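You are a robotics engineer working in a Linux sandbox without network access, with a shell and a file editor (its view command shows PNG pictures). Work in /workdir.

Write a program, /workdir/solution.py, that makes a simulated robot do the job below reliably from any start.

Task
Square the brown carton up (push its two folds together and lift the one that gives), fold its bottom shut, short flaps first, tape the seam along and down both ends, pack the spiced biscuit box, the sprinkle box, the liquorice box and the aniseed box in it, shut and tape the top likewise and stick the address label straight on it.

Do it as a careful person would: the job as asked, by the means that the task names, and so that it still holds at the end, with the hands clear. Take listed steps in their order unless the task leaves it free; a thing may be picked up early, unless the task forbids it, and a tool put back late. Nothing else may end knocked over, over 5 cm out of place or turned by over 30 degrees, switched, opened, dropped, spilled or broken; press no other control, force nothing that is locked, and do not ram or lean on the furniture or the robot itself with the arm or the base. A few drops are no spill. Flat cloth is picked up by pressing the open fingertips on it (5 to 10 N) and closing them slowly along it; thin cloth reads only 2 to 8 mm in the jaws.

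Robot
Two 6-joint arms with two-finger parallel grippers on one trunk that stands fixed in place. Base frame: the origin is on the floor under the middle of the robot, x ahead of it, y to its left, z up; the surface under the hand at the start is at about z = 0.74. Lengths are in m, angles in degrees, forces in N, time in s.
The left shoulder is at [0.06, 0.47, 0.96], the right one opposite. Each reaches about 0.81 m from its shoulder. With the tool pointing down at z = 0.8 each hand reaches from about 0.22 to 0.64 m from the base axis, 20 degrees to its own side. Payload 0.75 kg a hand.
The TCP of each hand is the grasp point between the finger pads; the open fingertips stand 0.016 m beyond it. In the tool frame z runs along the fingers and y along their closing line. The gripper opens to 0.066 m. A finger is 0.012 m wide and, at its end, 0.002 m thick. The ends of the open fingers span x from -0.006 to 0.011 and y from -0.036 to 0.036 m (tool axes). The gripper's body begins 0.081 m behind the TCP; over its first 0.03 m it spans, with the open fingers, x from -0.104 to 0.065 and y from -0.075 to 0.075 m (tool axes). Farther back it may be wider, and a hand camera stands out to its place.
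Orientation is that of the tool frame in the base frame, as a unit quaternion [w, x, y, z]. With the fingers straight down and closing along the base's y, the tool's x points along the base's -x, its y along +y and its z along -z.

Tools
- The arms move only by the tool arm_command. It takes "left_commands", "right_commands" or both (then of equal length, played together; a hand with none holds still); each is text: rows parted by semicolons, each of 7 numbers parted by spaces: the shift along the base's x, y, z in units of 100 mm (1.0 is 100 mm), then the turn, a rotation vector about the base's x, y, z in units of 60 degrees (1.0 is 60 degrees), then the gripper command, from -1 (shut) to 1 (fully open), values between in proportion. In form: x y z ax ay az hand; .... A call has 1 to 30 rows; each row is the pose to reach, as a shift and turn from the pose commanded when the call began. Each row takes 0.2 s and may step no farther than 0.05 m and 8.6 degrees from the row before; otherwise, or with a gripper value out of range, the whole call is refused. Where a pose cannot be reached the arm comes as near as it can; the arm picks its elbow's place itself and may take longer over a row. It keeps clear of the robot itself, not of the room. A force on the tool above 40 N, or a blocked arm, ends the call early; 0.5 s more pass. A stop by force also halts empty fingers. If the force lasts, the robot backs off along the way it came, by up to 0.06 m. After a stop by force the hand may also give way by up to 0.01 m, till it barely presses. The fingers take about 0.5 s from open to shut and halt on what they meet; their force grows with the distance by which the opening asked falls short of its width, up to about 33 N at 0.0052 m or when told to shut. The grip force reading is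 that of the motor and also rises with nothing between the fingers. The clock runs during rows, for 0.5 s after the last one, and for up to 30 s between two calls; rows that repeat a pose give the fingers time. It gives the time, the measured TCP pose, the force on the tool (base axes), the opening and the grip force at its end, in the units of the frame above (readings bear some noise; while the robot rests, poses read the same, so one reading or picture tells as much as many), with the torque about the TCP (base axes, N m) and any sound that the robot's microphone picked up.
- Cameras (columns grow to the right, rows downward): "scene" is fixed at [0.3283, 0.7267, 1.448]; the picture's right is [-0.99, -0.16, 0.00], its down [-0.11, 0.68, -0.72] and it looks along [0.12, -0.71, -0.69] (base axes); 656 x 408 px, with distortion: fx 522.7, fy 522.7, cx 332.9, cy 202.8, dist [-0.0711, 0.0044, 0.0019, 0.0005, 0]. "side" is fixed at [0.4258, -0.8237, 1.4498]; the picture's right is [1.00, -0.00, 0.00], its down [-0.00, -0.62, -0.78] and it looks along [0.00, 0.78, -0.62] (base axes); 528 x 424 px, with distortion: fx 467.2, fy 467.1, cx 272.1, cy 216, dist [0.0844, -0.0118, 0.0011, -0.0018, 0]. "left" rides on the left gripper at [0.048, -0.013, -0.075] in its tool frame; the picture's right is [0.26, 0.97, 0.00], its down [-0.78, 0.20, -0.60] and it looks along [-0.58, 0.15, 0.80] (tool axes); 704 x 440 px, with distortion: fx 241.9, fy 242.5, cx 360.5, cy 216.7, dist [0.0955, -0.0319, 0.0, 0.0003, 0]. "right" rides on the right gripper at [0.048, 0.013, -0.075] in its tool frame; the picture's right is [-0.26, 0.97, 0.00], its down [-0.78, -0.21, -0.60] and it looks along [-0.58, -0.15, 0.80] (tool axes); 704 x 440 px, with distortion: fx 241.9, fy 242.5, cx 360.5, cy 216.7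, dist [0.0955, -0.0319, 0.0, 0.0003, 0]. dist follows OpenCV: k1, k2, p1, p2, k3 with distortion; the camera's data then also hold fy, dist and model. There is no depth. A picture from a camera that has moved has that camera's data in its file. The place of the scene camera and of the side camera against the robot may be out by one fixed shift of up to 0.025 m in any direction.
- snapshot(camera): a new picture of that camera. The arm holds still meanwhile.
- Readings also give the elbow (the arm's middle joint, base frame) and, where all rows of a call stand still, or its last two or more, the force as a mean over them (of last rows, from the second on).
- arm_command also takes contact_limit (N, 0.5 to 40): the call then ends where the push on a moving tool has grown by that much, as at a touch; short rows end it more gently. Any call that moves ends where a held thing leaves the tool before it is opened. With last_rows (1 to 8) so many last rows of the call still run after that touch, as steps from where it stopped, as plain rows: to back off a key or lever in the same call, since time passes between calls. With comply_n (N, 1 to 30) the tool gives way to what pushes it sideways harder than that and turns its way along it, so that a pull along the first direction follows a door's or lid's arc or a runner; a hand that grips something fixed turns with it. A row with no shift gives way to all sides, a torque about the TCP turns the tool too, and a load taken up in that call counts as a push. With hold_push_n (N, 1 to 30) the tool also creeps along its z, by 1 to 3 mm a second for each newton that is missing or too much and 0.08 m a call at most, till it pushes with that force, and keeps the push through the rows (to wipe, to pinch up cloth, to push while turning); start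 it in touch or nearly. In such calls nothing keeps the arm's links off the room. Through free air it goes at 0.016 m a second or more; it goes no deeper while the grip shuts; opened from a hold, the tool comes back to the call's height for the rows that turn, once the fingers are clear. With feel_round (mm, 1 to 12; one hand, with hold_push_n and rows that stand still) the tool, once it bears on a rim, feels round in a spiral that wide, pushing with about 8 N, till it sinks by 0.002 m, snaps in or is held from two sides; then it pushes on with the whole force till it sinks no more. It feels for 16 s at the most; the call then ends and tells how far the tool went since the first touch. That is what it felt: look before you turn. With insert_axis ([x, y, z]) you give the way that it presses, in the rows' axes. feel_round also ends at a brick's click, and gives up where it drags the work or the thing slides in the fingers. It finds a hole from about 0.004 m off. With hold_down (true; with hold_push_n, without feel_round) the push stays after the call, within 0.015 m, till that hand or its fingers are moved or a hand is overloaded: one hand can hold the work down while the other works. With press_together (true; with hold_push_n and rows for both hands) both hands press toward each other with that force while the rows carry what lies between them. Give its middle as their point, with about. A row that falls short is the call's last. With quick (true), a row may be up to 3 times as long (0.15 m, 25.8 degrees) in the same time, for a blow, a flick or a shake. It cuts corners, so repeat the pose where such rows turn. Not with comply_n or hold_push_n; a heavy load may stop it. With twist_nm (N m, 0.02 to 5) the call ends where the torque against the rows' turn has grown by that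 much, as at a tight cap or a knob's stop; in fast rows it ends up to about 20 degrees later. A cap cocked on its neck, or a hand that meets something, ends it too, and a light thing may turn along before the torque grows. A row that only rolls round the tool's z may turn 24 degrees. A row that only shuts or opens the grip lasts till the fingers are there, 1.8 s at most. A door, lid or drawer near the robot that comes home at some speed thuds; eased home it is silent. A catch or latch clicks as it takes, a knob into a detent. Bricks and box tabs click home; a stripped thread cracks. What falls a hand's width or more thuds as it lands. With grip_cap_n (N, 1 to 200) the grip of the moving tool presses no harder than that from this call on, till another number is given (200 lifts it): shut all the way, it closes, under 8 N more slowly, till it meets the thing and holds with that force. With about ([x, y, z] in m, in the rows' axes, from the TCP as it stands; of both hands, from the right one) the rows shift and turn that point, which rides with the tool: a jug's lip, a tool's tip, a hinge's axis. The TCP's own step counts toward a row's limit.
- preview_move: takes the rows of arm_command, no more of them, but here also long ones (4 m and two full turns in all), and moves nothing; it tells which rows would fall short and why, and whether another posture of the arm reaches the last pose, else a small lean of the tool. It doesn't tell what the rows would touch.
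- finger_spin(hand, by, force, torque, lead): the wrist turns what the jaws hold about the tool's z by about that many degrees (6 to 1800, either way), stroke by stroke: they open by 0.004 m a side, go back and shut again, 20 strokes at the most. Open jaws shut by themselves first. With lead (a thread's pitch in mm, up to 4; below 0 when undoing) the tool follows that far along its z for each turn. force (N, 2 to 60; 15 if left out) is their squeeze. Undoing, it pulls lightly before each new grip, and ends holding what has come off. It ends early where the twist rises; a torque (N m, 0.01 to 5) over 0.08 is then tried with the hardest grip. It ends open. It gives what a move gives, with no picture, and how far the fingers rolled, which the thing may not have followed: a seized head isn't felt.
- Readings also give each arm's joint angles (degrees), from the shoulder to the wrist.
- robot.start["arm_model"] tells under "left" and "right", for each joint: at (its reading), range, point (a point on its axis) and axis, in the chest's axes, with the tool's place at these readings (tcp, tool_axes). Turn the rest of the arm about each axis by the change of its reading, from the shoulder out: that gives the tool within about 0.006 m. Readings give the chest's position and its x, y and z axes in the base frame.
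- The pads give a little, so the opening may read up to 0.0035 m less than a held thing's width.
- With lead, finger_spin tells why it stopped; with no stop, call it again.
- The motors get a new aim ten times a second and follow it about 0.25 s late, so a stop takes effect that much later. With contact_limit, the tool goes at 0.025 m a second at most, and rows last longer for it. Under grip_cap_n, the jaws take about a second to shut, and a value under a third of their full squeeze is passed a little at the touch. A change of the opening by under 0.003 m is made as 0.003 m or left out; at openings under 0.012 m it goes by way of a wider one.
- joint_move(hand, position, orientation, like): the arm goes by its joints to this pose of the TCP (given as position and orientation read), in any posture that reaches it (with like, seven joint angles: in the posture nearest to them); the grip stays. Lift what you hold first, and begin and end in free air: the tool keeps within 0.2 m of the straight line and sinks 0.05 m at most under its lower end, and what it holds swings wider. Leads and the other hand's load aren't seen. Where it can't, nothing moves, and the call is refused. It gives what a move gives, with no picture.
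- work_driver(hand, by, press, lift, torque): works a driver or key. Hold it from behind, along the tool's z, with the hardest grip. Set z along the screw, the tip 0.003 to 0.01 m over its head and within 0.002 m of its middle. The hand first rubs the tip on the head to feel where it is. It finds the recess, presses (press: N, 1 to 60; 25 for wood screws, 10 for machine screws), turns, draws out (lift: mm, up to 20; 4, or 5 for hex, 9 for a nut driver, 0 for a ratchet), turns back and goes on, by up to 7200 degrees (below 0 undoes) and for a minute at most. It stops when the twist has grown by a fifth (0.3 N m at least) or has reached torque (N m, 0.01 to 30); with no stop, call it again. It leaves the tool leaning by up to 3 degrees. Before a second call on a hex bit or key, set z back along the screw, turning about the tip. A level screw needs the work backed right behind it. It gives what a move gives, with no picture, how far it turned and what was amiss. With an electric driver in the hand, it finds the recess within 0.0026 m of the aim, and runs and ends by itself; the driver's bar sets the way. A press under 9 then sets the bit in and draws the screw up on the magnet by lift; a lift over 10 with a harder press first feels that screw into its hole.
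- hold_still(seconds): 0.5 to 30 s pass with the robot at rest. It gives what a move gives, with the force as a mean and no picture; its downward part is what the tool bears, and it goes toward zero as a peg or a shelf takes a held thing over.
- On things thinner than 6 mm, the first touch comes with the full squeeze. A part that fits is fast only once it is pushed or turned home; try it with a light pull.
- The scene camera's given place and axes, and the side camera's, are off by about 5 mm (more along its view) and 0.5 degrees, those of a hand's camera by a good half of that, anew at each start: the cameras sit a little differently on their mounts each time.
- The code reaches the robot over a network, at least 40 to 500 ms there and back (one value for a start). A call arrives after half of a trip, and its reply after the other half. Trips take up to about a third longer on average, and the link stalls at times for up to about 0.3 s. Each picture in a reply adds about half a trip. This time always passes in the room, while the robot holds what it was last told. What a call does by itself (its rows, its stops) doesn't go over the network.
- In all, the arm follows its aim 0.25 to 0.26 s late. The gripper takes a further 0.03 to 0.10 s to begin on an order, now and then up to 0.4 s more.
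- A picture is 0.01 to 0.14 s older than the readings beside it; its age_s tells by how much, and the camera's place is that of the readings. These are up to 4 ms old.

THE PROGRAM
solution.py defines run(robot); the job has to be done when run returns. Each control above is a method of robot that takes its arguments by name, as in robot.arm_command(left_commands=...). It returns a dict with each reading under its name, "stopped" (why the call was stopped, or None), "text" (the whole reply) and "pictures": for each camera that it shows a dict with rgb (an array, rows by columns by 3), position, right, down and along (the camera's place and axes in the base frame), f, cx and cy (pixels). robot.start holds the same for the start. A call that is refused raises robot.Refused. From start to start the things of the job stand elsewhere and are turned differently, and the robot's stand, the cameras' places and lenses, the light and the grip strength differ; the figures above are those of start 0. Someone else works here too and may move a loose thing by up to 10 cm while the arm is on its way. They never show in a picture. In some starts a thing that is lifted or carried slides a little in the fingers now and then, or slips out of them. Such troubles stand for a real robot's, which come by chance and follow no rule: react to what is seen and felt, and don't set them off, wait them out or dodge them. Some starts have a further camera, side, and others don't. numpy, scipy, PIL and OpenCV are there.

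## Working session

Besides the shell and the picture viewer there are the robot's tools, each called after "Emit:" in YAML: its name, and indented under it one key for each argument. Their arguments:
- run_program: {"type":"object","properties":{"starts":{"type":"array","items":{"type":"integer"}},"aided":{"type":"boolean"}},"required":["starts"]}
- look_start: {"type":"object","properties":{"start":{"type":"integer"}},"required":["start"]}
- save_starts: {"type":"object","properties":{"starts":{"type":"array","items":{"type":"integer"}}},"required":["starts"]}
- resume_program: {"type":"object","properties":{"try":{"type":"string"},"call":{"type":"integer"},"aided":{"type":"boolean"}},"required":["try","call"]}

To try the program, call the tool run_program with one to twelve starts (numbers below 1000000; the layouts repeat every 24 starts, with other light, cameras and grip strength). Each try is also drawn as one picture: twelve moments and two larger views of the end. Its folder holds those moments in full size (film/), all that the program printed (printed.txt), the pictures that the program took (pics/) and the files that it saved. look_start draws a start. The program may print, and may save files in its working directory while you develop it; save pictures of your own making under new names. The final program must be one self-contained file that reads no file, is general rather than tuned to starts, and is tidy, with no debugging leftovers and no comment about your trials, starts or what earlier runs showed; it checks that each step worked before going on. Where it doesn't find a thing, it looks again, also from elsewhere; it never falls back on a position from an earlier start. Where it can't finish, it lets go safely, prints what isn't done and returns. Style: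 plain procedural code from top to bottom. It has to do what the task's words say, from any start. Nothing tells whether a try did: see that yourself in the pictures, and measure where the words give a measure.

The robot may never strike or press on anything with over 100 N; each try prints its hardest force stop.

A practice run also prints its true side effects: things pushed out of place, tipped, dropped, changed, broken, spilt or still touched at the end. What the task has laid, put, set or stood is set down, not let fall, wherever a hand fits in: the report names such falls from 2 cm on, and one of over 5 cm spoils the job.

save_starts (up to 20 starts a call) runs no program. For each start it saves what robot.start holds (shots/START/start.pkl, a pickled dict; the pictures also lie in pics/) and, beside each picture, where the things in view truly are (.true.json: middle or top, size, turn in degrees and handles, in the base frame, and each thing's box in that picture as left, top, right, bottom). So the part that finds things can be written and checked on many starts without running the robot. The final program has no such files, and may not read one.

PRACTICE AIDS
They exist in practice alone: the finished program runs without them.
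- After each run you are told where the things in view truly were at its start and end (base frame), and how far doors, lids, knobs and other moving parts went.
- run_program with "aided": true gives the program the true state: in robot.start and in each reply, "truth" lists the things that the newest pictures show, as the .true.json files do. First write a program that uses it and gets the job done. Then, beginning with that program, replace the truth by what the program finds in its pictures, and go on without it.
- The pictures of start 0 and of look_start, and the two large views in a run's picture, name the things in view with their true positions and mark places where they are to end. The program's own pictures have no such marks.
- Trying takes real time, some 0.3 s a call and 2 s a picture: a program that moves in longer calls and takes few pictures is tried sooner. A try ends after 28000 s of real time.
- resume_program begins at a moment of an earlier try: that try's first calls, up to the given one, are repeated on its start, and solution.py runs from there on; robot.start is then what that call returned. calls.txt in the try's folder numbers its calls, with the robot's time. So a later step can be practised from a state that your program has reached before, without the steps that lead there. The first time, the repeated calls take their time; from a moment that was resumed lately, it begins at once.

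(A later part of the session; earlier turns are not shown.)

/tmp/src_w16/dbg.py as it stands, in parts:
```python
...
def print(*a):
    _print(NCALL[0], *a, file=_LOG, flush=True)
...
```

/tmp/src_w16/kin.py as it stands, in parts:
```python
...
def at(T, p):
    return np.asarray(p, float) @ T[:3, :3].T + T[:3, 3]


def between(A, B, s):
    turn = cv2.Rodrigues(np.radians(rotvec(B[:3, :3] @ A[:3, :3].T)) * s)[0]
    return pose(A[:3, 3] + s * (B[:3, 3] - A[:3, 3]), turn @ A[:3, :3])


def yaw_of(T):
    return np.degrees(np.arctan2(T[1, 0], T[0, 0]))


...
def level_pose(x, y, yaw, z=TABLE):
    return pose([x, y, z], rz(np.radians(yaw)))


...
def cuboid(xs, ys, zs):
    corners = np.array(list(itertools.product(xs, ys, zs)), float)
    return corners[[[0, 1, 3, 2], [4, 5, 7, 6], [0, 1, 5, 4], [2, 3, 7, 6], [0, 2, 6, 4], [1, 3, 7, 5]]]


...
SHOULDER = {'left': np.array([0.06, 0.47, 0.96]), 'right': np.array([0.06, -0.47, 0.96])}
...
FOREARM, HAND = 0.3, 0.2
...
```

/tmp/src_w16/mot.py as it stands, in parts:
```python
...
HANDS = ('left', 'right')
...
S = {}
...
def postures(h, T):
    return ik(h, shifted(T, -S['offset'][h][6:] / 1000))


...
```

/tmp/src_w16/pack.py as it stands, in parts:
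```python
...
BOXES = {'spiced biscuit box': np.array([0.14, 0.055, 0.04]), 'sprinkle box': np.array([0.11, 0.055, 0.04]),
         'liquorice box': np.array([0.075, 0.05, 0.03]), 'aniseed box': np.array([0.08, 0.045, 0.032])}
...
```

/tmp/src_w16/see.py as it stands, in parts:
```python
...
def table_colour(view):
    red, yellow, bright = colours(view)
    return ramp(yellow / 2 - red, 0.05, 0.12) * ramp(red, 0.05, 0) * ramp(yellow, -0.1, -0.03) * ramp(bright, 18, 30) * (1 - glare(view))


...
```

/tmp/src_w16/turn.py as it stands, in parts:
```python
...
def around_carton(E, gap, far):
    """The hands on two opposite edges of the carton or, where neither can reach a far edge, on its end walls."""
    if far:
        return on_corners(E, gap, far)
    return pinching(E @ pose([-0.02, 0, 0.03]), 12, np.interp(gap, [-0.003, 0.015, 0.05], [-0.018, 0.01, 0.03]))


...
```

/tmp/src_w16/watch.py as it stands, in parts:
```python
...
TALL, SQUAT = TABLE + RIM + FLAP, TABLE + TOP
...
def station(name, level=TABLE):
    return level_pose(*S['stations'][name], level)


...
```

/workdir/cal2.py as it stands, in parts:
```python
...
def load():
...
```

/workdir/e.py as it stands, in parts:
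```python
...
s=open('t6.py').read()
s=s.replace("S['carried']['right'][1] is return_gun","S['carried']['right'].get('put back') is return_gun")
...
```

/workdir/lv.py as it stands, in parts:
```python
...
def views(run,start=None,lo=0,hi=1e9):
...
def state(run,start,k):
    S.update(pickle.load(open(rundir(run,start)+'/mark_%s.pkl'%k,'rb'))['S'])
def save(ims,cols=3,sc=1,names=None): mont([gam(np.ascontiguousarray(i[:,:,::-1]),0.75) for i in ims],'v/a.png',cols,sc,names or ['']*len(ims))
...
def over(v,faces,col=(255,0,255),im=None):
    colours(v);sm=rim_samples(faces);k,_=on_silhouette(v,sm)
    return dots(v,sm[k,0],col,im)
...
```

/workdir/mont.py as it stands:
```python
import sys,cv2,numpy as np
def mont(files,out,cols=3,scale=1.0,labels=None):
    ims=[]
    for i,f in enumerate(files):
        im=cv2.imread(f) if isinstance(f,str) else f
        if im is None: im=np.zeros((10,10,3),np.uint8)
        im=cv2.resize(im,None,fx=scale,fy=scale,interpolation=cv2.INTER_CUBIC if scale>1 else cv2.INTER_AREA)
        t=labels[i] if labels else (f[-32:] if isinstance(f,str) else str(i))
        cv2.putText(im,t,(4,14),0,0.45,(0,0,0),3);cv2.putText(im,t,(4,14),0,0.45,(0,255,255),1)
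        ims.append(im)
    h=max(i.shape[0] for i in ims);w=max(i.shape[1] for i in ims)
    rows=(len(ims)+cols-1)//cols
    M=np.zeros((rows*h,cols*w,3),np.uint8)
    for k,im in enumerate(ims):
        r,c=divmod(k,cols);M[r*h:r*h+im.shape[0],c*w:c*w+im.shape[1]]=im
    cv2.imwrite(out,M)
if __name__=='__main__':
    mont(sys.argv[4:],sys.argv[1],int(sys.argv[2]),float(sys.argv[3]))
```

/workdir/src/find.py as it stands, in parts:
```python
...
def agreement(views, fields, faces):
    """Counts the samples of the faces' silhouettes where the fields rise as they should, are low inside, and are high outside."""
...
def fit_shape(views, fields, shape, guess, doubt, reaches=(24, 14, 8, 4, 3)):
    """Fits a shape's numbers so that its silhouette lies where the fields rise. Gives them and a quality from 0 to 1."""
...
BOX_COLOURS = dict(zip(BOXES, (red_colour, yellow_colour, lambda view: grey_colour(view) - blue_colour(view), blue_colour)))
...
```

```bash
cd /workdir && cat > /tmp/t1.py <<'E'
import sys; sys.path.insert(0,'/workdir')
from lv import *
state(140,79,9)
print(S['shift'],S['stations'],S['offset'])
E=level_pose(0.443,-0.1,48,TALL);goal=station('turn',TALL)
for far in (*HANDS,None):
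    way=[around_carton(E,0.05,far)]+[around_carton(between(E,goal,s),-0.003,far) for s in np.linspace(0,1,7)]
    for h in HANDS:
        print(far,h,[len(postures(h,s[h])) for s in way],[round(np.linalg.norm(s[h][:3,3]-s[h][:3,2]*HAND-SHOULDER[h]),3) for s in way])
import glob
for d in sorted(glob.glob('runs/140_*')+glob.glob('runs/134_*')):
    S.update(pickle.load(open(d+'/mark_5.pkl','rb'))['S'])
    print(d,S['shift'],S['stations']['tape bottom'],S['stations']['tape top'])
E
python3 /tmp/t1.py; grep -n "shove\|bring_to" src/*.py | grep -v "^src/e[0-9]\|x0"
```

```text
[0.058 0.    0.   ] {'flat': array([0.428, 0.05 , 0.   ]), 'open': array([ 0.408, -0.095,  0.   ]), 'fold': array([ 0.408, -0.1  , 16.   ]), 'tape top': array([ 0.443, -0.1  , 48.   ]), 'label': array([ 0.438, -0.06 , 20.   ]), 'turn': array([ 0.438, -0.02 ,  0.   ]), 'pack': array([0.428, 0.03 , 0.   ]), 'pack aside': array([0.413, 0.08 , 8.   ]), 'tape bottom': array([ 0.443, -0.1  , 48.   ])} {'left': array([-0.608, -0.177, -0.259,  2.623,  1.343, -1.3  ,  2.509,  3.836,  0.272]), 'right': array([ 0.607, -0.187,  0.124, -2.079, -0.474,  0.072, -2.343,  1.381, -0.238])}
left left [2, 2, 2, 2, 2, 2, 2, 0] [np.float64(0.46), np.float64(0.497), np.float64(0.509), np.float64(0.525), np.float64(0.546), np.float64(0.569), np.float64(0.593), np.float64(0.617)]
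left right [2, 2, 2, 2, 2, 2, 2, 1] [np.float64(0.457), np.float64(0.47), np.float64(0.447), np.float64(0.427), np.float64(0.411), np.float64(0.4), np.float64(0.397), np.float64(0.4)]
right left [2, 2, 2, 2, 2, 2, 2, 2] [np.float64(0.588), np.float64(0.599), np.float64(0.56), np.float64(0.524), np.float64(0.492), np.float64(0.465), np.float64(0.444), np.float64(0.43)]
right right [0, 0, 0, 0, 0, 0, 0, 2] [np.float64(0.766), np.float64(0.719), np.float64(0.705), np.float64(0.689), np.float64(0.669), np.float64(0.647), np.float64(0.623), np.float64(0.598)]
None left [2, 2, 2, 1, 2, 2, 2, 2] [np.float64(0.355), np.float64(0.396), np.float64(0.365), np.float64(0.347), np.float64(0.341), np.float64(0.349), np.float64(0.369), np.float64(0.398)]
None right [0, 0, 1, 2, 2, 2, 2, 2] [np.float64(0.65), np.float64(0.622), np.float64(0.585), np.float64(0.545), np.float64(0.504), np.float64(0.462), np.float64(0.421), np.float64(0.382)]
runs/134_start36 [0. 0. 0.] [ 0.385 -0.1   48.   ] [ 0.385 -0.1   48.   ]
runs/134_start43 [0. 0. 0.] [ 0.385 -0.1   48.   ] [ 0.385 -0.1   48.   ]
runs/134_start45 [0. 0. 0.] [ 0.385 -0.1   48.   ] [ 0.385 -0.1   48.   ]
runs/134_start48 [0. 0. 0.] [ 0.385 -0.1   48.   ] [ 0.385 -0.1   48.   ]
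runs/134_start50 [0. 0. 0.] [ 0.385 -0.1   48.   ] [ 0.385 -0.1   48.   ]
runs/134_start52 [0. 0. 0.] [ 0.385 -0.1   48.   ] [ 0.391 -0.05  55.5  ]
runs/134_start54 [0. 0. 0.] [ 0.385 -0.1   48.   ] [ 0.389 -0.07  52.5  ]
runs/134_start56 [0. 0. 0.] [ 0.385 -0.1   48.   ] [ 0.389 -0.07  52.5  ]
runs/134_start57 [0. 0. 0.] [ 0.385 -0.1   48.   ] [ 0.393 -0.03  58.5  ]
runs/134_start58 [0. 0. 0.] [ 0.385 -0.1   48.   ] [ 0.393 -0.03  58.5  ]
runs/134_start66 [0.01 0.   0.  ] [ 0.395 -0.1   48.   ] [ 0.399 -0.07  52.5  ]
runs/134_start68 [0. 0. 0.] [ 0.385 -0.1   48.   ] [ 0.385 -0.1   48.   ]
runs/140_start73 [0. 0. 0.] [ 0.385 -0.1   48.   ] [ 0.385 -0.1   48.   ]
runs/140_start75 [0. 0. 0.] [ 0.385 -0.1   48.   ] [ 0.386 -0.09  49.5  ]
runs/140_start77 [0. 0. 0.] [ 0.385 -0.1   48.   ] [ 0.389 -0.07  52.5  ]
runs/140_start79 [0.058 0.    0.   ] [ 0.443 -0.1   48.   ] [ 0.443 -0.1   48.   ]
runs/140_start83 [0.018 0.043 0.   ] [ 0.408 -0.057 54.432] [ 0.411 -0.037 57.432]
runs/140_start85 [0. 0. 0.] [ 0.385 -0.1   48.   ] [ 0.386 -0.09  49.5  ]
runs/140_start86 [0. 0. 0.] [ 0.385 -0.1   48.   ] [ 0.387 -0.08  51.   ]
runs/140_start87 [0. 0. 0.] [ 0.385 -0.1   48.   ] [ 0.385 -0.1   48.   ]
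runs/140_start88 [0.   0.07 0.  ] [ 0.393 -0.03  58.438] [ 0.397 -0.    62.938]
runs/140_start89 [0.014 0.    0.   ] [ 0.399 -0.1   48.   ] [ 0.399 -0.1   48.   ]
runs/140_start94 [0. 0. 0.] [ 0.385 -0.1   48.   ] [ 0.393 -0.03  58.5  ]
runs/140_start95 [0. 0. 0.] [ 0.385 -0.1   48.   ] [ 0.385 -0.1   48.   ]
src/flap.py:127:    if not bring_to('fold' if E[2, 3] == TALL else 'pack', 0.045):
src/label.py:65:        if not bring_to('label', 0.03):
src/pack.py:303:    if not bring_to(packing_station(name, B, size) or clear_of_arm, 0.025):
src/tape.py:244:    if not bring_to(where, 0.02):
src/turn.py:26:def shove(E, goal):
src/turn.py:40:    dprint('shoved')
src/turn.py:79:def bring_to(name, tolerance):
src/turn.py:80:    """True if the upright carton stands at a station; else it is shoved there."""
src/turn.py:84:    shove(E, station(name, E[2, 3]))
src/turn.py:92:    if E[2, 3] == TALL and bring_to('turn', 0.025):
```

```bash
cd /workdir && cat src/pack.py
```

```text
# Packing

BOXES = {'spiced biscuit box': np.array([0.14, 0.055, 0.04]), 'sprinkle box': np.array([0.11, 0.055, 0.04]),
         'liquorice box': np.array([0.075, 0.05, 0.03]), 'aniseed box': np.array([0.08, 0.045, 0.032])}
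SLOTS = dict(zip(BOXES, (0.023, -0.02, 0.024, -0.022)))
PARKING = {'left': ((0.26, 0.6), (0.26, 0.58), (0.42, 0.33)), 'right': ((0.38, 0.56), (-0.3, -0.15), (0.44, -0.2)),
           'beyond': ((0.58, 0.7), (-0.2, 0.0), (0.62, -0.08))}
GENTLE = 11
DECK = (pose([-0.35, 0, 0]), (1.02, 2.0, 0.86))


@functools.cache
def hand_points(gap):
    """Points on a hand's fingers, rail, cameras and wrist, in the tool frame."""
    fingers = [(x, s * (gap / 2 + y), 0.016 - d) for d in np.linspace(0, 0.085, 8) for s in (1, -1)
               for x in (-0.003 - 0.4 * min(d, 0.05), 0.008 + 0.27 * d) for y in (0, 0.002 + 0.4 * min(d, 0.06))]
    return np.vstack([fingers, lattice((-0.025, 0.025), (-0.075, 0.075), (-0.095, -0.075), 5),
                      lattice((0.03, 0.063), (-0.025, 0.025), (-0.1, -0.072), 3),
                      lattice((-0.12, -0.05), (-0.022, 0.022), (-0.14, -0.095), 3),
                      lattice((-0.033, 0.033), (-0.033, 0.033), (-0.22, -0.1), 4)])


def deck_room(h, T):
    """How far an open hand is from the robot's deck, as the motors reckon it."""
    return min([distance_to(DECK, at(fk(h, q - S['offset'][h][:6]), hand_points(OPEN))).min() for q in postures(h, T)[:1]] or [0])


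def can_follow(h, poses, least=6):
    return (max(np.linalg.norm(T[:3, 3] - T[:3, 2] * HAND - SHOULDER[h]) for T in poses) < 0.595
            and any(leeway(h, q, poses) > least for q in postures(h, poses[0])))


def box_holds(size):
    """Ways to hold a box across its width, the plainest first: the hand in the box's frame, and a roll allowed at the grasp."""
    holds = []
    for lean, roll, along in itertools.product(range(0, 51, 5), (0, -10, 10), (0, size[0] / 2 - 0.018)):
        M = ry(np.radians(lean)) @ frame(-UP, x=[1, 0, 0])
        tip = np.array([along - 0.008 * np.tan(np.radians(lean)), 0, max(size[2] - 0.022, 0.011)])
        holds.append((lean / 5 + abs(roll) / 2 + 5 * (along > 0), pose(tip - M @ [0.003, 0, 0.016], M), roll))
    return [hold[1:] for hold in sorted(holds, key=lambda hold: hold[0])]


def on_box(B, size, hold, roll):
    middle = [0, 0, size[2] / 2]
    return B @ pose(middle, rx(np.radians(roll))) @ inv(pose(middle)) @ hold


def arm_points(h, T):
    """Points on an open hand and on the forearm behind it."""
    forearm = [np.linspace(*fk(h, q, True)[1:], 8) + 0.04 * d for q in postures(h, T)[:1] for d in np.vstack([np.eye(3), -np.eye(3)])]
    return np.vstack([at(T, hand_points(OPEN)), *forearm])


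def obstacles():
    """The cuboids round the carton, the label feeder and the board that stands behind them, once they are known."""
    if 'stations' not in S:
        return []
    board = pose([S['label'][0, 3] + 0.28, 0.05, TABLE]), (0.4, 0.6, 0.35)
    return [carton_solid(*S['maybe'][0]), feeder(), board]


def ways_to_pick(B, size, others, carton):
    """Each hand, box pose and hold with which a box can be taken from among other things."""
    far = max(B[0, 3] + 0.07, 0.65)
    for hold, roll in box_holds(size):
        for h, F in itertools.product(HANDS, (B, B @ pose([0, 0, 0], rz(np.pi)))):
            T = on_box(F, size, hold, roll)
            points, way = at(T, hand_points(OPEN)), [backed(T, 0.09), backed(T, 0.045), T, shifted(T, 0.02 * UP)]
            if (points[:, 0].max() < far and all(distance_to(o, points).min() > 0.004 for o in others) and deck_room(h, T) > 0.004
                    and can_follow(h, way) and min(distance_to(carton, arm_points(h, A)).min() for A in way) > 0.012):
                yield h, F, hold, roll


def slot_level(name):
    """The height of what lies under a box in the carton: the boxes go in two layers of two."""
    k = list(BOXES).index(name)
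    return S['boxes'][list(BOXES)[k - 2]][1][2] if k > 1 else 0.0


def way_in(h, E, name, hold):
    """A hand's poses that bring a box down between the flaps to its slot, or None if there is no room."""
    size, edge, level = S['boxes'][name][1], SLOTS[name], slot_level(name)
    side, M = np.sign(edge), rz(np.radians(-90 * MIRROR[h]))
    for y in (0.04, 0.03, 0.02, 0.01):
        fits = []
        for tilt in range(19, 32, 2):
            roll = ry(np.radians(-tilt * side))
            T = pose(np.array([edge, y, level + CARD - RIM]) + roll @ [side * size[1] / 2, 0, 0], roll @ M) @ hold
            inside = at(T, hand_points(size[1] + 0.008))
            room = [SHORT / 2, LONG / 2] - np.abs(inside[inside[:, 2] < RIM + FLAP + 0.005, :2]).max(0)
            fits.append((min(room[0], 0.008) if room[1] > 0.008 else 0, -tilt, T))
        room, _, T = max(fits)
        way = [pose([0, y, RIM + FLAP + z], M) @ hold for z in (0.015, -0.02)]
        way = [E @ A for A in way + [shifted(T, z * UP) for z in (0.115 - level, 0.02, 0.001)]]
        if room > 0.004 and y - size[0] / 2 > -0.032 and can_follow(h, way):
            return way
    return None


def carton_solid(level, p):
    F = level_pose(*p[:3])
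    own = at(inv(F), carton_shape(level)(p).reshape(-1, 3))
    return F @ pose([*(own.max(0) + own.min(0))[:2] / 2, 0]), (*np.ptp(own[:, :2], axis=0), own[:, 2].max())


def other_things(name):
    """The cuboids round the tape gun, the label feeder and the other boxes that are still to be packed."""
    gun = shifted(S['tape gun'], (TABLE - GUN_LEVEL) * UP), (0.31, 0.13, 0.058)
    return [gun, feeder()] + [box for other, box in S['boxes'].items() if other != name and other not in S['packed']]


def look_for_box(name):
    def find(views):
        return max(find_box(views, name, last), find_box(views, name), key=lambda fit: fit[2])

    last = S['boxes'][name][0]
    S['boxes'][name] = search(name, find, last[:3, 3])


def take_box(name, plan_for):
    """Picks a box up gently, in the plainest way for which there is a plan. Gives hand, hold and plan, or None."""
    B, size = S['boxes'][name]
    for h, F, hold, roll in ways_to_pick(B, size, other_things(name), carton_solid(*S['maybe'][0])):
        plan = plan_for(h, hold)
        if plan is not None:
            break
    else:
        return None
    T = on_box(F, size, hold, roll)
    travel({h: backed(T, 0.09)}, headroom() + 0.03, {h: [T]}, **{h + '_grip': OPEN})
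    seen, lying, quality = find_box(look_round(), name, B)
    seen = min(seen, seen @ pose([0, 0, 0], rz(np.pi)), key=lambda A: apart(A, F))
    dprint('box %s %s %.2f %.0f' % (name, h, quality, apart(seen, F) * 1000))
    if quality < 0.6 or apart(seen, F) > 0.03 or lying[1] != size[1]:
        look_for_box(name)
        raise RuntimeError('the %s is not where it was' % name)
    T = on_box(seen, size, hold, roll)
    go({h: backed(T, 0.045)}, step=0.02, rest=1)
    settle({h: backed(T, 0.045)})
    go({h: T}, step=0.01, rest=1, contact_limit=20)
    go({h + '_grip': SHUT, 'rows': 3}, grip_cap_n=GENTLE, rest=3)
    dprint('gripped %.1f %.1f' % (opening(h) * 1000, S['read'][h + '_finger_force']))
    check_grip(h, size[1])
    S['carried'][h] = {'width': size[1], 'points': at(inv(hold), footprint(pose([0, 0, 0]), size)),
                       'put back': lambda: put_down(h, T @ inv(hold), size, hold)}
    go({h: raised(h, T, T[2, 3] + 0.07)}, step=0.012)
    check_grip(h, size[1])
    return h, hold, plan


def let_go_of_box(h, size):
    check_grip(h, size[1])
    del S['carried'][h]
    go({h + '_grip': min(size[1] + 0.011, OPEN), 'rows': 3}, {h: backed(S['aim'][h], 0.03)}, step=0.008, grip_cap_n=200)


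def put_in(h, way, size):
    """Sets a held box down in the carton."""
    travel({h: way[0]}, way[0][2, 3], {h: way})
    settle({h: way[0]}, 0.002)
    check_carton()
    check_grip(h, size[1])
    go(*[{h: T} for T in way[1:-1]], step=0.015, rest=1)
    dprint('low')
    go({h: way[-1]}, step=0.007, rest=1)
    dprint('down')
    let_go_of_box(h, size)
    go({h: shifted(way[2], 0.01 * UP)}, {h: way[1]}, {h: way[0]}, step=0.02)


def put_down(h, B, size, hold):
    T = B @ hold
    travel({h: shifted(T, 0.06 * UP)}, min(S['aim'][h][2, 3], headroom() + 0.08), {h: [T]})
    go({h: shifted(T, 0.02 * UP), 'step': 0.02}, {h: T}, step=0.007, rest=1)
    let_go_of_box(h, size)
    go({h: backed(T, 0.06)})


def draw_nearer(B, size):
    """Hooks the shut fingers over the far side of a box that lies too far off, and draws its nearer end round toward the shoulder."""
    h = min(HANDS, key=lambda h: np.linalg.norm(B[:3, 3] - SHOULDER[h]))
    out = unit((B[:3, 3] - SHOULDER[h]) * [1, 1, 0])
    signs = np.where(out @ B[:3, :2] > 0, 1, -1)
    edge = at(B, [-signs[0] * (size[0] / 2 - 0.014), signs[1] * size[1] / 2, size[2]])
    pull, turn = -unit(signs[1] * B[:3, 1] + 0.6 * out), 0.2 * signs[0] * signs[1]
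    for lean in np.radians(range(15, 46, 5)):
        M = frame(np.tan(lean) * rz(-turn) @ out - UP, x=-UP)
        start = pose(edge - 0.012 * pull - M @ [0.013, 0, -0.004], M)
        if can_follow(h, [start]):
            break
    start = within_reach(h, start, 0.585)
    way = [pose(edge + 0.05 * s * pull, rz(2 * s * turn)) @ shifted(start, -edge) for s in np.linspace(0, 1, 6)]
    way = [within_reach(h, T, 0.585) for T in way]
    travel({h: shifted(start, 0.03 * UP)}, 0.98, {h: way}, **{h + '_grip': SHUT})
    settle({h: shifted(start, 0.03 * UP)})
    go({h: start}, step=0.006, rest=1)
    dprint('hook %.0f %s' % (np.degrees(lean), mm((tool(h) - start)[:3, 3])))
    go(*[{h: T} for T in way], step=0.006, rest=1)
    dprint('hooked %s' % mm((tool(h) - way[-1])[:3, 3]))
    go({h: within_reach(h, shifted(way[-1], 0.06 * UP - 0.01 * pull))}, step=0.015)


def footprint(B, size):
    return at(B, lattice(*(size[:2, None] * [-0.5, 0.5]), (0.005, 0.005), 6)[::6])


def in_the_way(B, size):
    """Whether a box lies where the carton and the hands are going to be."""
    points, (level, p) = footprint(B, size), S['maybe'][0]
    moves = np.linspace(0, 1, 4) if level == TABLE and p[3] < 15 else [0]
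    goal = np.array([*station('flat')[:2, 3], 0, *p[3:]])
    return (((points - S['shift'])[:, :2] < [0.545, 0.225]).all(1).any()
            or any(distance_to(carton_solid(level, p + s * (goal - p)), points).min() < 0.008 * (s > 0) for s in moves))


def ways_beside(where, name, B, size):
    """The first few ways to take a box while the open carton stands at a station."""
    return itertools.islice(ways_to_pick(B, size, other_things(name), (station(where), (2 * SIDE + 0.02, 2 * END + 0.02, 0.19))), 12)


def packing_station(name, B, size):
    """The station at which the carton is to stand while a box is taken from a place and packed, or None."""
    for where in ('pack', 'pack aside'):
        if any(way_in(h, station(where, SQUAT), name, hold) for h, _, hold, _ in ways_beside(where, name, B, size)):
            return where
    return None


def parking_place(h, name, hold):
    """A free place where a hand can set a box down for later, or None. The right side is free only while packing."""
    (lying, size), solids = S['boxes'][name], other_things(name)
    zone = 'beyond' if h == 'right' and S['maybe'][0][0] != SQUAT else h
    if zone == 'beyond' and lying[1, 3] > -0.04:
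        return None
    xs, ys, best = PARKING[zone]
    spots = sorted(itertools.product(np.arange(*xs, 0.02), np.arange(*ys, 0.02)), key=lambda p: np.linalg.norm(np.subtract(p, best)))
    for gap, (x, y), turn in itertools.product((0.04, 0.022), spots, (0, 30, -30, 60, -60, 90)):
        B = level_pose(x, y, 180 + turn + np.degrees(np.arctan2(y - SHOULDER[h][1], x - SHOULDER[h][0])))
        T, points = B @ hold, footprint(B, size)
        if (x >= clear_of_shoulder(h, B[:3, 3]) - 0.02 and all(distance_to(o, points).min() > gap for o in solids)
                and on_table(footprint(B, size + 0.02)) and (zone == 'right' or not in_the_way(B, size))
                and all(distance_to(o, at(T, hand_points(OPEN))).min() > 0.006 for o in [carton_solid(*S['maybe'][0]), *solids])
                and deck_room(h, T) > 0.006 and can_follow(h, [shifted(T, 0.05 * UP), T])
                and (zone == 'beyond' or packing_station(name, B, size) == 'pack')):
            return B
    return None


def set_aside(name):
    """Moves a box to a free place, or else draws it nearer so that it can be taken."""
    B, size = S['boxes'][name]
    taken = take_box(name, lambda h, hold: parking_place(h, name, hold))
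    if taken:
        h, hold, place = taken
        put_down(h, place, size, hold)
        S['boxes'][name] = place, size
    else:
        draw_nearer(B, size)
        look_for_box(name)
        dprint('now %s %.0f' % (mm(S['boxes'][name][0][:2, 3]), yaw_of(S['boxes'][name][0])))


def make_room(name):
    """Sees that a box is out of the way and can be taken later. One that is left to the right hand is seen to while packing."""
    B, size = S['boxes'][name]
    if not in_the_way(B, size) and (B[1, 3] < 0 or packing_station(name, B, size)
                                    or any(h == 'right' for h, *_ in ways_beside('pack aside', name, B, size))):
        return True
    set_aside(name)
    return False


def colour_inside(view, E, name):
    """The area inside the carton that shows a box's colour, as a share of the box's top."""
    level = slot_level(name) + S['boxes'][name][1][2] - RIM
    uv = project(view, at(E, lattice((-0.075, 0.075), (-0.11, 0.11), (level, level), 30)[::30]))[None]
    red, yellow, bright = colours(view)
    field = BOX_COLOURS[name](view)
    if name == 'liquorice box':
        usual = [np.median(sample(c, uv)) for c in (red, yellow, bright)]
        field = (red < usual[0]) & (yellow < 0.55 * usual[1]) & (bright < usual[2])
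    return sample(field * view['clear'], uv).mean() * 0.15 * 0.22 / np.prod(BOXES[name][:2])


def lies_in_carton(E, name, least):
    """Looks into the carton for a box, of whose top at least a share has to show."""
    travel({'left': sighting('left', at(E, [0, 0.03, 0.25]), at(E, [0, 0.03, -RIM]), 20)}, headroom() + 0.02, left_grip=OPEN)
    share = colour_inside(look('left'), E, name)
    dprint('inside %.2f' % share)
    if share > least:
        S['packed'].append(name)
    return share > least


def pack(name):
    """Puts a box in the carton, by way of a handier place if need be, and looks whether it lies there."""
    E, (B, size) = watch()[0], S['boxes'][name]
    if S.pop('lifted', None) == name and lies_in_carton(E, name, 0.28):
        return True
    clear_of_arm = 'pack aside' if B[1, 3] < 0 else 'fold' if B[1, 3] < 0.2 else 'pack'
    if not bring_to(packing_station(name, B, size) or clear_of_arm, 0.025):
        return False
    S['lifted'] = name
    taken = take_box(name, lambda h, hold: way_in(h, E, name, hold))
    if not taken:
        set_aside(name)
        return False
    h, _, way = taken
    put_in(h, way, size)
    if h == 'right':
        travel({h: REST[h]}, headroom())
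    return lies_in_carton(E, name, 0.12)
```

```bash
cd /workdir && awk '$1>=395 && $1<=480' runs/140_start95/log.txt | cut -c1-150 | head -40; echo ...; awk '$1>=700 && $1<=770' runs/140_start95/log.txt | cut -c1-150 | head -40
```

```text
400   bare [0.   0.   0.   0.01] | C[337 36 742] y-89 t0 w88 L90 R90 F90~ B90 F[-2  0  3][-3  0  2]
401   pinched | C[351 41 744] y-86 t1 w88 L90 R90 F90 B90 F[-7 18  5][ -3 -16   6]
402   carried | C[469 38 792] y-89 t90 w88 L90 R90 F90~ B90 F[-6 23 12][ -5 -22  10]
409   watch q0.92 squat [381 33] y-0 a1 [ 0  1  1 -1] ERR 1 -2 y-0.2 | C[466 37 792] y-90 t90 w88 L90 R90 F90~ B90~ F[-6  0 -2][-4 -1 -2]
409 == 10 pack the spiced biscuit box t=698
414   box spiced biscuit box left 0.85 10 | C[466 37 792] y-90 t90 w88 L0 R0 F1 B1 F[1 1 3][-2 -1 -1]
419   search spiced biscuit box 0.96 | C[466 37 792] y-90 t90 w88 L0 R0 F1 B1 F[ 5 -3  0][-2  0 -2]
419 Trouble: the spiced biscuit box is not where it was
430   watch q0.89 squat [382 33] y-0 a2 [ 3  1  1 -1] ERR 2 -2 y-0.2 | C[466 37 792] y-90 t90 w88 L0 R0 F1 B1 F[-6  0 -2][-6 -1 -2]
432   inside 0.00 | C[466 37 792] y-90 t90 w88 L0 R0 F1 B1 F[0 0 3][-4 -1 -1]
437   watch q0.88 squat [382 33] y-0 a2 [ 3  1  1 -1] ERR 2 -2 y-0.4 | C[466 37 792] y-90 t90 w88 L0 R0 F1 B1 F[ 6 -1  0][-4  0  0]
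442   box spiced biscuit box left 0.84 11 | C[466 37 792] y-90 t90 w88 L0 R0 F1 B1 F[1 0 2][-3  0 -1]
447   search spiced biscuit box 0.96 | C[466 37 792] y-90 t90 w88 L0 R0 F1 B1 F[ 4 -2 -1][-2  0  0]
447 Trouble: the spiced biscuit box is not where it was
458   watch q0.89 squat [382 33] y-1 a2 [ 3  1  1 -1] ERR 2 -2 y-0.5 | C[466 37 792] y-90 t90 w88 L0 R0 F1 B1 F[-4  0  0][-5 -1 -1]
460   inside 0.00 | C[466 37 792] y-90 t90 w88 L0 R0 F1 B1 F[2 0 3][-4 -1 -1]
465   watch q0.89 squat [382 33] y-0 a2 [ 3  1  1 -1] ERR 2 -2 y-0.3 | C[466 37 792] y-90 t90 w88 L0 R0 F1 B1 F[ 6 -2  0][-4 -1 -2]
470   box spiced biscuit box left 0.83 14 | C[466 37 792] y-90 t90 w88 L0 R0 F1 B1 F[ 0 -2  3][-4 -1 -1]
475   search spiced biscuit box 0.96 | C[466 37 792] y-90 t90 w88 L0 R0 F1 B1 F[ 6 -1  0][-3 -1  0]
475 Trouble: the spiced biscuit box is not where it was
...
710   watch q0.89 squat [382 33] y-0 a2 [ 3  1  1 -1] ERR 2 -2 y-0.5 | C[466 37 792] y-90 t90 w88 L0 R0 F1 B1 F[-5  1 -2][-5 -1 -2]
712   inside 0.00 | C[466 37 792] y-90 t90 w88 L0 R0 F1 B1 F[ 0 -1  1][-4 -1  0]
717   watch q0.88 squat [382 33] y-0 a2 [ 3  1  1 -1] ERR 2 -2 y-0.4 | C[466 37 792] y-90 t90 w88 L0 R0 F1 B1 F[7 0 1][-2 -1 -1]
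722   box spiced biscuit box left 0.84 14 | C[466 37 792] y-90 t90 w88 L0 R0 F1 B1 F[1 0 2][-3  0  0]
727   search spiced biscuit box 0.96 | C[466 37 792] y-90 t90 w88 L0 R0 F1 B1 F[ 4 -1  0][-2 -1  0]
727 Trouble: the spiced biscuit box is not where it was
738   watch q0.89 squat [382 33] y-0 a2 [ 3  1  1 -1] ERR 2 -1 y-0.4 | C[466 37 792] y-90 t90 w88 L0 R0 F1 B1 F[-6  1 -2][-5 -1 -2]
740   inside 0.00 | C[466 37 792] y-90 t90 w88 L0 R0 F1 B1 F[ 0 -1  2][-4 -1 -1]
745   watch q0.87 squat [382 33] y-0 a2 [ 3  1  1 -1] ERR 2 -2 y-0.3 | C[466 37 792] y-90 t90 w88 L0 R0 F1 B1 F[ 6 -1  1][1 1 2]
750   box spiced biscuit box left 0.83 12 | C[466 37 792] y-90 t90 w88 L0 R0 F1 B1 F[2 1 2][ 0 -1  1]
754   gripped 53.0 9.9 | C[466 37 792] y-90 t90 w88 L0 R0 F1 B1 F[2 0 7][0 0 0]
762   bare [0. 0. 0. 0.] | C[466 37 792] y-90 t90 w88 L0 R0 F1 B1 F[-5  5 -4][0 0 0]
763   low | C[466 37 792] y-90 t90 w88 L0 R0~ F1 B1 F[1 0 1][0 0 0]
764   down | C[466 37 792] y-90 t90 w88 L0 R0~ F1 B1 F[1 0 2][0 0 0]
768   inside 0.56 | C[465 37 792] y-90 t90 w88 L0 R0 F1 B0 F[1 0 1][0 1 1]
768 == 11 pack the sprinkle box t=1144
```

```bash
cd /workdir && cat src/find.py
```

```text
# Finding the things

def blue_colour(view):
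    red, yellow, _ = colours(view)
    return ramp(-red, 0.08, 0.2) * ramp(-yellow, 0.05, 0.18)


def red_colour(view):
    red, yellow, _ = colours(view)
    return ramp(red - yellow, 0.15, 0.35) * ramp(red, 0.1, 0.25)


def yellow_colour(view):
    red, yellow, _ = colours(view)
    return ramp(yellow - 1.6 * red, 0.2, 0.4) * ramp(red, -0.03, 0.03)


def orange_colour(view):
    red, yellow, _ = colours(view)
    return ramp(red, 0.15, 0.25) * ramp(yellow, 0.45, 0.65)


def grey_colour(view):
    red, yellow, _ = colours(view)
    return ramp(np.abs(red - 0.03), 0.17, 0.1) * ramp(np.abs(yellow - 0.03), 0.25, 0.17) * (1 - table_colour(view))


def whiteness(view):
    """How much whiter than the table each pixel is, as a logarithm."""
    least = np.log(cv2.GaussianBlur(view['rgb'].min(2).astype(np.float32), (0, 0), 0.7) + 4)
    return least - np.average(least, weights=table_colour(view) + 1e-3)


def seen_from_above(views, fields, levels):
    """The mean of the pictures' fields on some levels over the table."""
    total = sum(from_above(v, f, z) for v, f in zip(views, fields) for z in levels)
    count = sum(from_above(v, 1, z) for v in views for z in levels)
    return total / (count + 0.1 * len(levels) * len(views))


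def around(place, reach):
    return np.hypot(MAP_X - place[0], MAP_Y - place[1]) < reach


def disc(middle, radius):
    rim = np.array([rz(a)[:, 0] * radius * 1.007 + middle for a in np.radians(np.arange(0, 361, 15))])
    return np.array([[middle, *rim[k:k + 3]] for k in range(0, 24, 2)])


def rim_samples(faces):
    """Edge samples round each of some four-cornered faces."""
    along = (np.roll(faces, -1, 1) - faces)[:, :, None]
    P = faces[:, :, None] + along * np.linspace(0.08, 0.92, 10)[:, None]
    return np.stack([P, P + 0.02 * along, P + 0.02 * (faces.mean(1)[:, None, None] - P)], 3).reshape(-1, 3, 3)


def on_silhouette(view, samples):
    """Which edge samples bound the picture of the faces, with the pixels just inside and just outside them."""
    p, n = across_edges(view, samples)
    covered = np.zeros(view['clear'].shape, np.uint8)
    for face in p.reshape(-1, 40, 2):
        face = face[np.isfinite(face[:, 0])]
        if len(face) > 2:
            cv2.fillPoly(covered, [np.round(face).astype(np.int32)], 1)
    uv = p[:, None] + n[:, None] * np.array([3, -3, -6])[:, None]
    chosen = np.flatnonzero((sample(view['clear'], uv) > 0.99).all(1) & (sample(covered, uv)[:, 1:] == 0).all(1))
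    return chosen, uv[chosen, :2]


def agreement(views, fields, faces):
    """Counts the samples of the faces' silhouettes where the fields rise as they should, are low inside, and are high outside."""
    samples, counts = rim_samples(faces), np.zeros(3)
    for v, field in zip(views, fields):
        uv = on_silhouette(v, samples)[1]
        inside, outside = sample(field, uv).T if len(uv) else np.zeros((2, 1))
        counts += (inside - outside > 0.6).sum(), (inside < -0.5).sum(), (outside > 0.7).sum()
    return counts


def fit_shape(views, fields, shape, guess, doubt, reaches=(24, 14, 8, 4, 3)):
    """Fits a shape's numbers so that its silhouette lies where the fields rise. Gives them and a quality from 0 to 1."""
    n, x = len(guess), np.zeros(len(guess) + 2 * len(views))
    slack = np.array([[0.8 if v['camera'] in HANDS else 2.5] for v in views])

    def misses(x):
        P = rim_samples(shape(guess + x[:n] * doubt))[:, 0]
        return [edge_misses(v, P[k], f) + f[2] @ shift for v, (k, f), shift in zip(views, found, x[n:].reshape(-1, 2) * slack)]

    for reach in reaches:
        samples, found = rim_samples(shape(guess + x[:n] * doubt)), []
        for v, field in zip(views, fields):
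            k = np.append(on_silhouette(v, samples)[0], 0)
            found.append((k, find_edges(v, field, samples[k], reach)))
        x = descend(misses, x, max(reach / 5, 0.7))
    counts = agreement(views, fields, shape(guess + x[:n] * doubt))
    return guess + x[:n] * doubt, counts[0] / (counts.sum() + 10)


def find_box(views, name, last=None):
    """A box's pose and its size as it lies, on its back or on its side, with the quality of the fit. Its last pose narrows the search."""
    own = [BOX_COLOURS[name](v) for v in views]
    levels = TABLE + np.array([0.012, 0.028])
    score = seen_from_above(views, own, levels) - 0.4 * ramp(seen_from_above(views, map(table_colour, views), levels), 0, 0.35)
    places = [best_place(score, rectangle(*BOXES[name][:2], 0.016), 0.1, range(0, 180, 10),
                         (MAP_X > 0.22) & ((MAP_Y > -0.22) if last is None else around(last[:3, 3], 0.16)))[1:]]
    if last is not None:
        places.append((*last[:2, 3], yaw_of(last)))
    fields, fits = [0.4 * c - table_colour(v) for v, c in zip(views, own)], []
    for place, (size, favour) in itertools.product(places, ((BOXES[name], 0.0), (BOXES[name][[0, 2, 1]], -0.08))):
        faces = cuboid(*(size[:, None] * [[-0.5, 0.5], [-0.5, 0.5], [0, 1]]))
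        p, quality = fit_shape(views, fields, lambda p: at(level_pose(*p), faces), np.array(place), [0.015, 0.015, 12], (14, 8, 4, 3))
        fits.append((level_pose(*p), size, quality + favour))
    return max(fits, key=lambda fit: fit[2])


BOX_COLOURS = dict(zip(BOXES, (red_colour, yellow_colour, lambda view: grey_colour(view) - blue_colour(view), blue_colour)))
HUB, GUN_LEVEL = np.array([0.036, 0.01, 0.0]), 0.769


def gun_faces():
    """The blue parts of the tape gun: the hub's upper side and the handle."""
    handle = [cuboid(xs, (-0.027, -0.006), (-0.015, 0.015)) for xs in ((-0.152, -0.08), (-0.08, -0.024))]
    return np.vstack([disc(HUB + 0.0245 * UP, 0.0355), *handle])


def gun_in_hand(view):
    """The right hand's pose in the frame of the gun that it holds, with the quality of the fit."""
    def held(p):
        return ON_HANDLE @ inv(small_pose(p))

    view = dict(view, T=inv(view['tool']) @ view['read'] @ small_pose(S['mount']['right']))
    fits = [fit_shape([view], [2 * blue_colour(view) - 1], lambda p: at(inv(held(p)), gun_faces()),
                      np.array([0, 0, 0, 0, droop, 0.0]), [5, 1, 5, 0.5, 8, 0.5], (40, 24, 12, 6, 4)) for droop in (0, -12, -24)]
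    p, quality = max(fits, key=lambda fit: fit[1])
    return held(p), quality


def find_gun(views, last=None):
    """The lying gun's pose, with the quality of the fit. Its last pose narrows the search."""
    def seen(x, y):
        r, off = np.hypot(x - HUB[0], y - HUB[1]), np.maximum(np.abs(x + 0.089) - 0.064, np.abs(y + 0.016) - 0.012)
        return np.where((r < 0.037) | (off < 0), 1.0, -0.5 * ((r < 0.055) | (off < 0.015)))

    fields = [blue_colour(v) - table_colour(v) - orange_colour(v) * (v['camera'] == 'right') for v in views]
    score = seen_from_above(views, [blue_colour(v) for v in views], [GUN_LEVEL + 0.02])
    places = [best_place(score, seen, 0.18, range(-180, 180, 6), (MAP_Y < -0.1) if last is None else around(last[:3, 3], 0.16))[1:]]
    if last is not None:
        places.append((*last[:2, 3], yaw_of(last)))
    fits = [fit_shape(views, fields, lambda p: at(level_pose(*p, GUN_LEVEL), gun_faces()), np.array(place),
                      [0.015, 0.015, 8], (14, 8, 4, 3)) for place in places]
    p, quality = max(fits, key=lambda fit: fit[1])
    return level_pose(*p, GUN_LEVEL), quality


def label_face():
    return cuboid(*(LABEL[:, None] * [-0.5, 0.5]), (0, 0))[-1:]


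def fit_label(views, level, near, yaws):
    """The label on a level, within a few centimetres of a place."""
    score = seen_from_above(views, [np.clip(whiteness(v), -0.3, 1.2) for v in views], [level])
    fits = []
    for place in (best_place(score + 0.3, rectangle(*LABEL, 0.019), 0.11, yaws, around(near, 0.06))[1:], (*near[:2], np.mean(yaws))):
        paper = at(level_pose(*place, level), lattice((-0.04, 0.04), (-0.028, 0.028), (0, 0), 5))[None]
        fields = [np.clip(4 * (whiteness(v) - np.percentile(sample(whiteness(v), project(v, paper)), 75)) + 1, -1, 1) for v in views]
        fits.append(fit_shape(views, fields, lambda p: at(level_pose(*p, level), label_face()), np.array(place),
                              [0.012, 0.012, 8], (12, 6, 3)))
    p, quality = max(fits, key=lambda fit: fit[1])
    return level_pose(*p, level), quality


def find_label(views):
    """The label on its feeder, which is the one grey block on the right."""
    score = seen_from_above(views, [grey_colour(v) - table_colour(v) for v in views], [LABEL_LEVEL - 0.005])
    _, x, y, _ = best_place(score, rectangle(0.135, 0.118, 0.03), 0.14, range(-45, 45, 15), around([0.65, -0.36], 0.27))
    return fit_label(views, LABEL_LEVEL, (x - 0.015, y), range(-66, 67, 6))


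def carton_faces(shear, upper, lower):
    """The walls and flaps of the upright carton; flaps are given by their angles: near, far, left, right."""
    a = np.radians(shear)
    x, y = (SHORT / 2 + CARD * np.cos(a)) * rz(a)[:, 0], np.array([0, LONG / 2 + CARD * np.cos(a), 0])
    faces = []
    for k, (out, half) in enumerate(((-x, y), (x, y), (y, x), (-y, x))):
        inward = unit(np.cross(half, UP)) * -np.sign(np.cross(half, UP) @ out)
        faces.append([out + i * half + j * TOP * UP for i, j in ((-1, -1), (1, -1), (1, 1), (-1, 1))])
        for up, angle in ((UP, np.radians(upper[k])), (-UP, np.radians(lower[k]))):
            hinge, edge = out + up * (RIM + 0.002 * np.sin(angle)), half - unit(half) * 0.005
            free = (FLAP if k < 2 else FLAP - CARD) * (up * np.cos(angle) + inward * np.sin(angle))
            faces.append([hinge - edge, hinge + edge, hinge + edge + free, hinge - edge + free])
    return np.array(faces)


def lying_tube(x, y, yaw, angle):
    """The middle of the tube that lies on a long wall at x and y, with its short walls raised by an angle."""
    t = np.radians(angle)
    return level_pose(x, y, yaw) @ pose([0, -SHORT / 2 * np.cos(t), SIDE * np.sin(t) + CARD * np.cos(t) ** 2])


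def lying_faces(p):
    return at(lying_tube(*p[:4]) @ pose([0, 0, 0], ry(-np.pi / 2)), carton_faces(p[3] - 90, p[4:8], p[8:12]))


def standing_faces(p, level):
    return at(level_pose(*p[:3], level), carton_faces(p[3], p[4:8], p[8:12]))


def in_sight(view, P, faces):
    """Which points none of some rectangular faces hides from a camera."""
    eye = view['T'][:3, 3]
    A = np.stack(np.broadcast_arrays(faces[:, 1] - faces[:, 0], faces[:, 3] - faces[:, 0], eye - P[:, None]), -1)
    u, v, t = (np.linalg.pinv(A) @ (eye - faces[:, 0])[..., None])[..., 0].T
    return ~((np.abs(u - 0.5) < 0.5) & (np.abs(v - 0.5) < 0.5) & (t < 0.97)).any(0)


def flap_contrast(view, faces, k):
    """How well a picture shows the three free edges of a flap, whatever lies behind them."""
    if 'tones' not in view:
        view['tones'] = cv2.GaussianBlur(np.log(view['rgb'].astype(np.float32) + 10), (0, 0), 0.8)
    samples = rim_samples(faces[[k]])[10:]
    p, n = across_edges(view, samples)
    seen = in_sight(view, samples[:, 0], np.delete(faces, k, 0)) & (sample(view['clear'], p[None])[0] > 0.99)
    steps = lattice((-3, 3), (-3, 3), (0, 0), 7)[::7, :2]
    patch = sample(view['tones'], p[:, None] + steps @ np.stack([n, n[:, ::-1] * [1, -1]], 1)).reshape(-1, 7, 7, 3)
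    across = np.linalg.norm((patch[:, 2:] - patch[:, :-2]).mean(2), axis=-1).max(1)
    along = np.linalg.norm((patch[:, :, 4:] - patch[:, :, :3]).mean(2), axis=-1).mean(1)
    return (ramp(across - along, 0.1, 0.7) - 0.4) @ (seen * np.repeat([1, 0.5, 1], 10))


def fit_carton(views, shape, guess, doubt, all_round):
    """Fits a carton's shape from where it is expected, from where its footprint fits and, if asked, from all round."""
    fields = [np.maximum(card_colour(v) + orange_colour(v), 0.65 * glare(v)) - table_colour(v) for v in views]

    def score(p):
        return agreement(views, fields, shape(p)) @ [1, -1, -1]

    def flap_score(p, k):
        if k > 1:
            return score(p)
        return agreement(views, fields, shape(p)) @ [0.3, -1, 0] + sum(flap_contrast(v, shape(p), 1 + 3 * k) for v in views)

    corners = shape(guess).reshape(-1, 3)
    own = at(inv(level_pose(*guess[:3])), corners)
    levels = TABLE + own[:, 2].max() * np.array([0.2, 0.5, 0.8])
    _, *place = best_place(seen_from_above(views, fields, levels), rectangle(*np.ptp(own[:, :2], axis=0), 0.04), 0.3,
                           guess[2] + np.arange(-56, 57, 7), around(corners.mean(0), 0.2))
    guesses = [guess, np.array([*at(level_pose(*place), -(own.max(0) + own.min(0)) / 2)[:2], place[2], *guess[3:]])]
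    if all_round:
        steps = itertools.product(*[np.arange(-4, 5) * 0.025] * 2, (-15, 0, 15), (-20, 0, 20))
        guesses += sorted((guess + np.pad(step, (0, 8)) for step in steps), key=score)[-3:]
    p = max((fit_shape(views, fields, shape, g, doubt) for g in guesses), key=lambda fit: fit[1])[0]
    sheared = max((p + np.eye(12)[3] * change for change in range(-28, 29, 4)), key=score)
    if score(sheared) > score(p) + 8:
        p = fit_shape(views, fields, shape, sheared, doubt)[0]
    for k, margin in ((2, 8), (3, 8), (0, 4), (1, 4)):
        bent = max((np.where(np.arange(12) == 4 + k, angle, p) for angle in range(-27, 94, 3)), key=lambda p: flap_score(p, k))
        p = bent if flap_score(bent, k) > flap_score(p, k) + margin else p
    return fit_shape(views, fields, shape, p, np.multiply(doubt, np.repeat([1, 0.1, 1], [4, 2, 6])), (8, 4, 3))
```

```bash
cd /workdir && cat > /tmp/t2.py <<'E'
import sys; sys.path.insert(0,'/workdir')
from lv import *
state(140,95,10)
name='spiced biscuit box'
V=views(140,95,411,414)
print([(v['n'],v['camera']) for v in V])
B,size=S['boxes'][name]
print(B[:3,3],yaw_of(B),size)
own=[BOX_COLOURS[name](v) for v in V]
fields=[0.4*c-table_colour(v) for v,c in zip(V,own)]
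ims=[]
for size in (BOXES[name],BOXES[name][[0,2,1]]):
    faces = cuboid(*(size[:, None] * [[-0.5, 0.5], [-0.5, 0.5], [0, 1]]))
    p,q=fit_shape(V,fields,lambda p: at(level_pose(*p), faces), np.array([*B[:2,3],yaw_of(B)]), [0.015, 0.015, 12], (14, 8, 4, 3))
    print(p,q,[agreement([v],[f],at(level_pose(*p),faces)) for v,f in zip(V,fields)])
    ims+=[over(v,at(level_pose(*p),faces)) for v in V if v['camera']!='right']
save(ims,3,0.7)
E
python3 /tmp/t2.py
```

```text
[(411, 'left'), (412, 'right'), (413, 'scene'), (414, 'side')]
[0.42 0.34 0.74] 160.14478563067897 [0.14  0.055 0.04 ]
[  0.422   0.34  159.713] 0.8292682926829268 [array([45.,  0.,  0.]), array([0., 0., 0.]), array([91., 32.,  0.]), array([68.,  0.,  0.])]
[  0.41    0.338 160.132] 0.93048128342246 [array([41.,  0.,  0.]), array([0., 0., 0.]), array([84.,  0.,  0.]), array([49.,  3.,  0.])]
```

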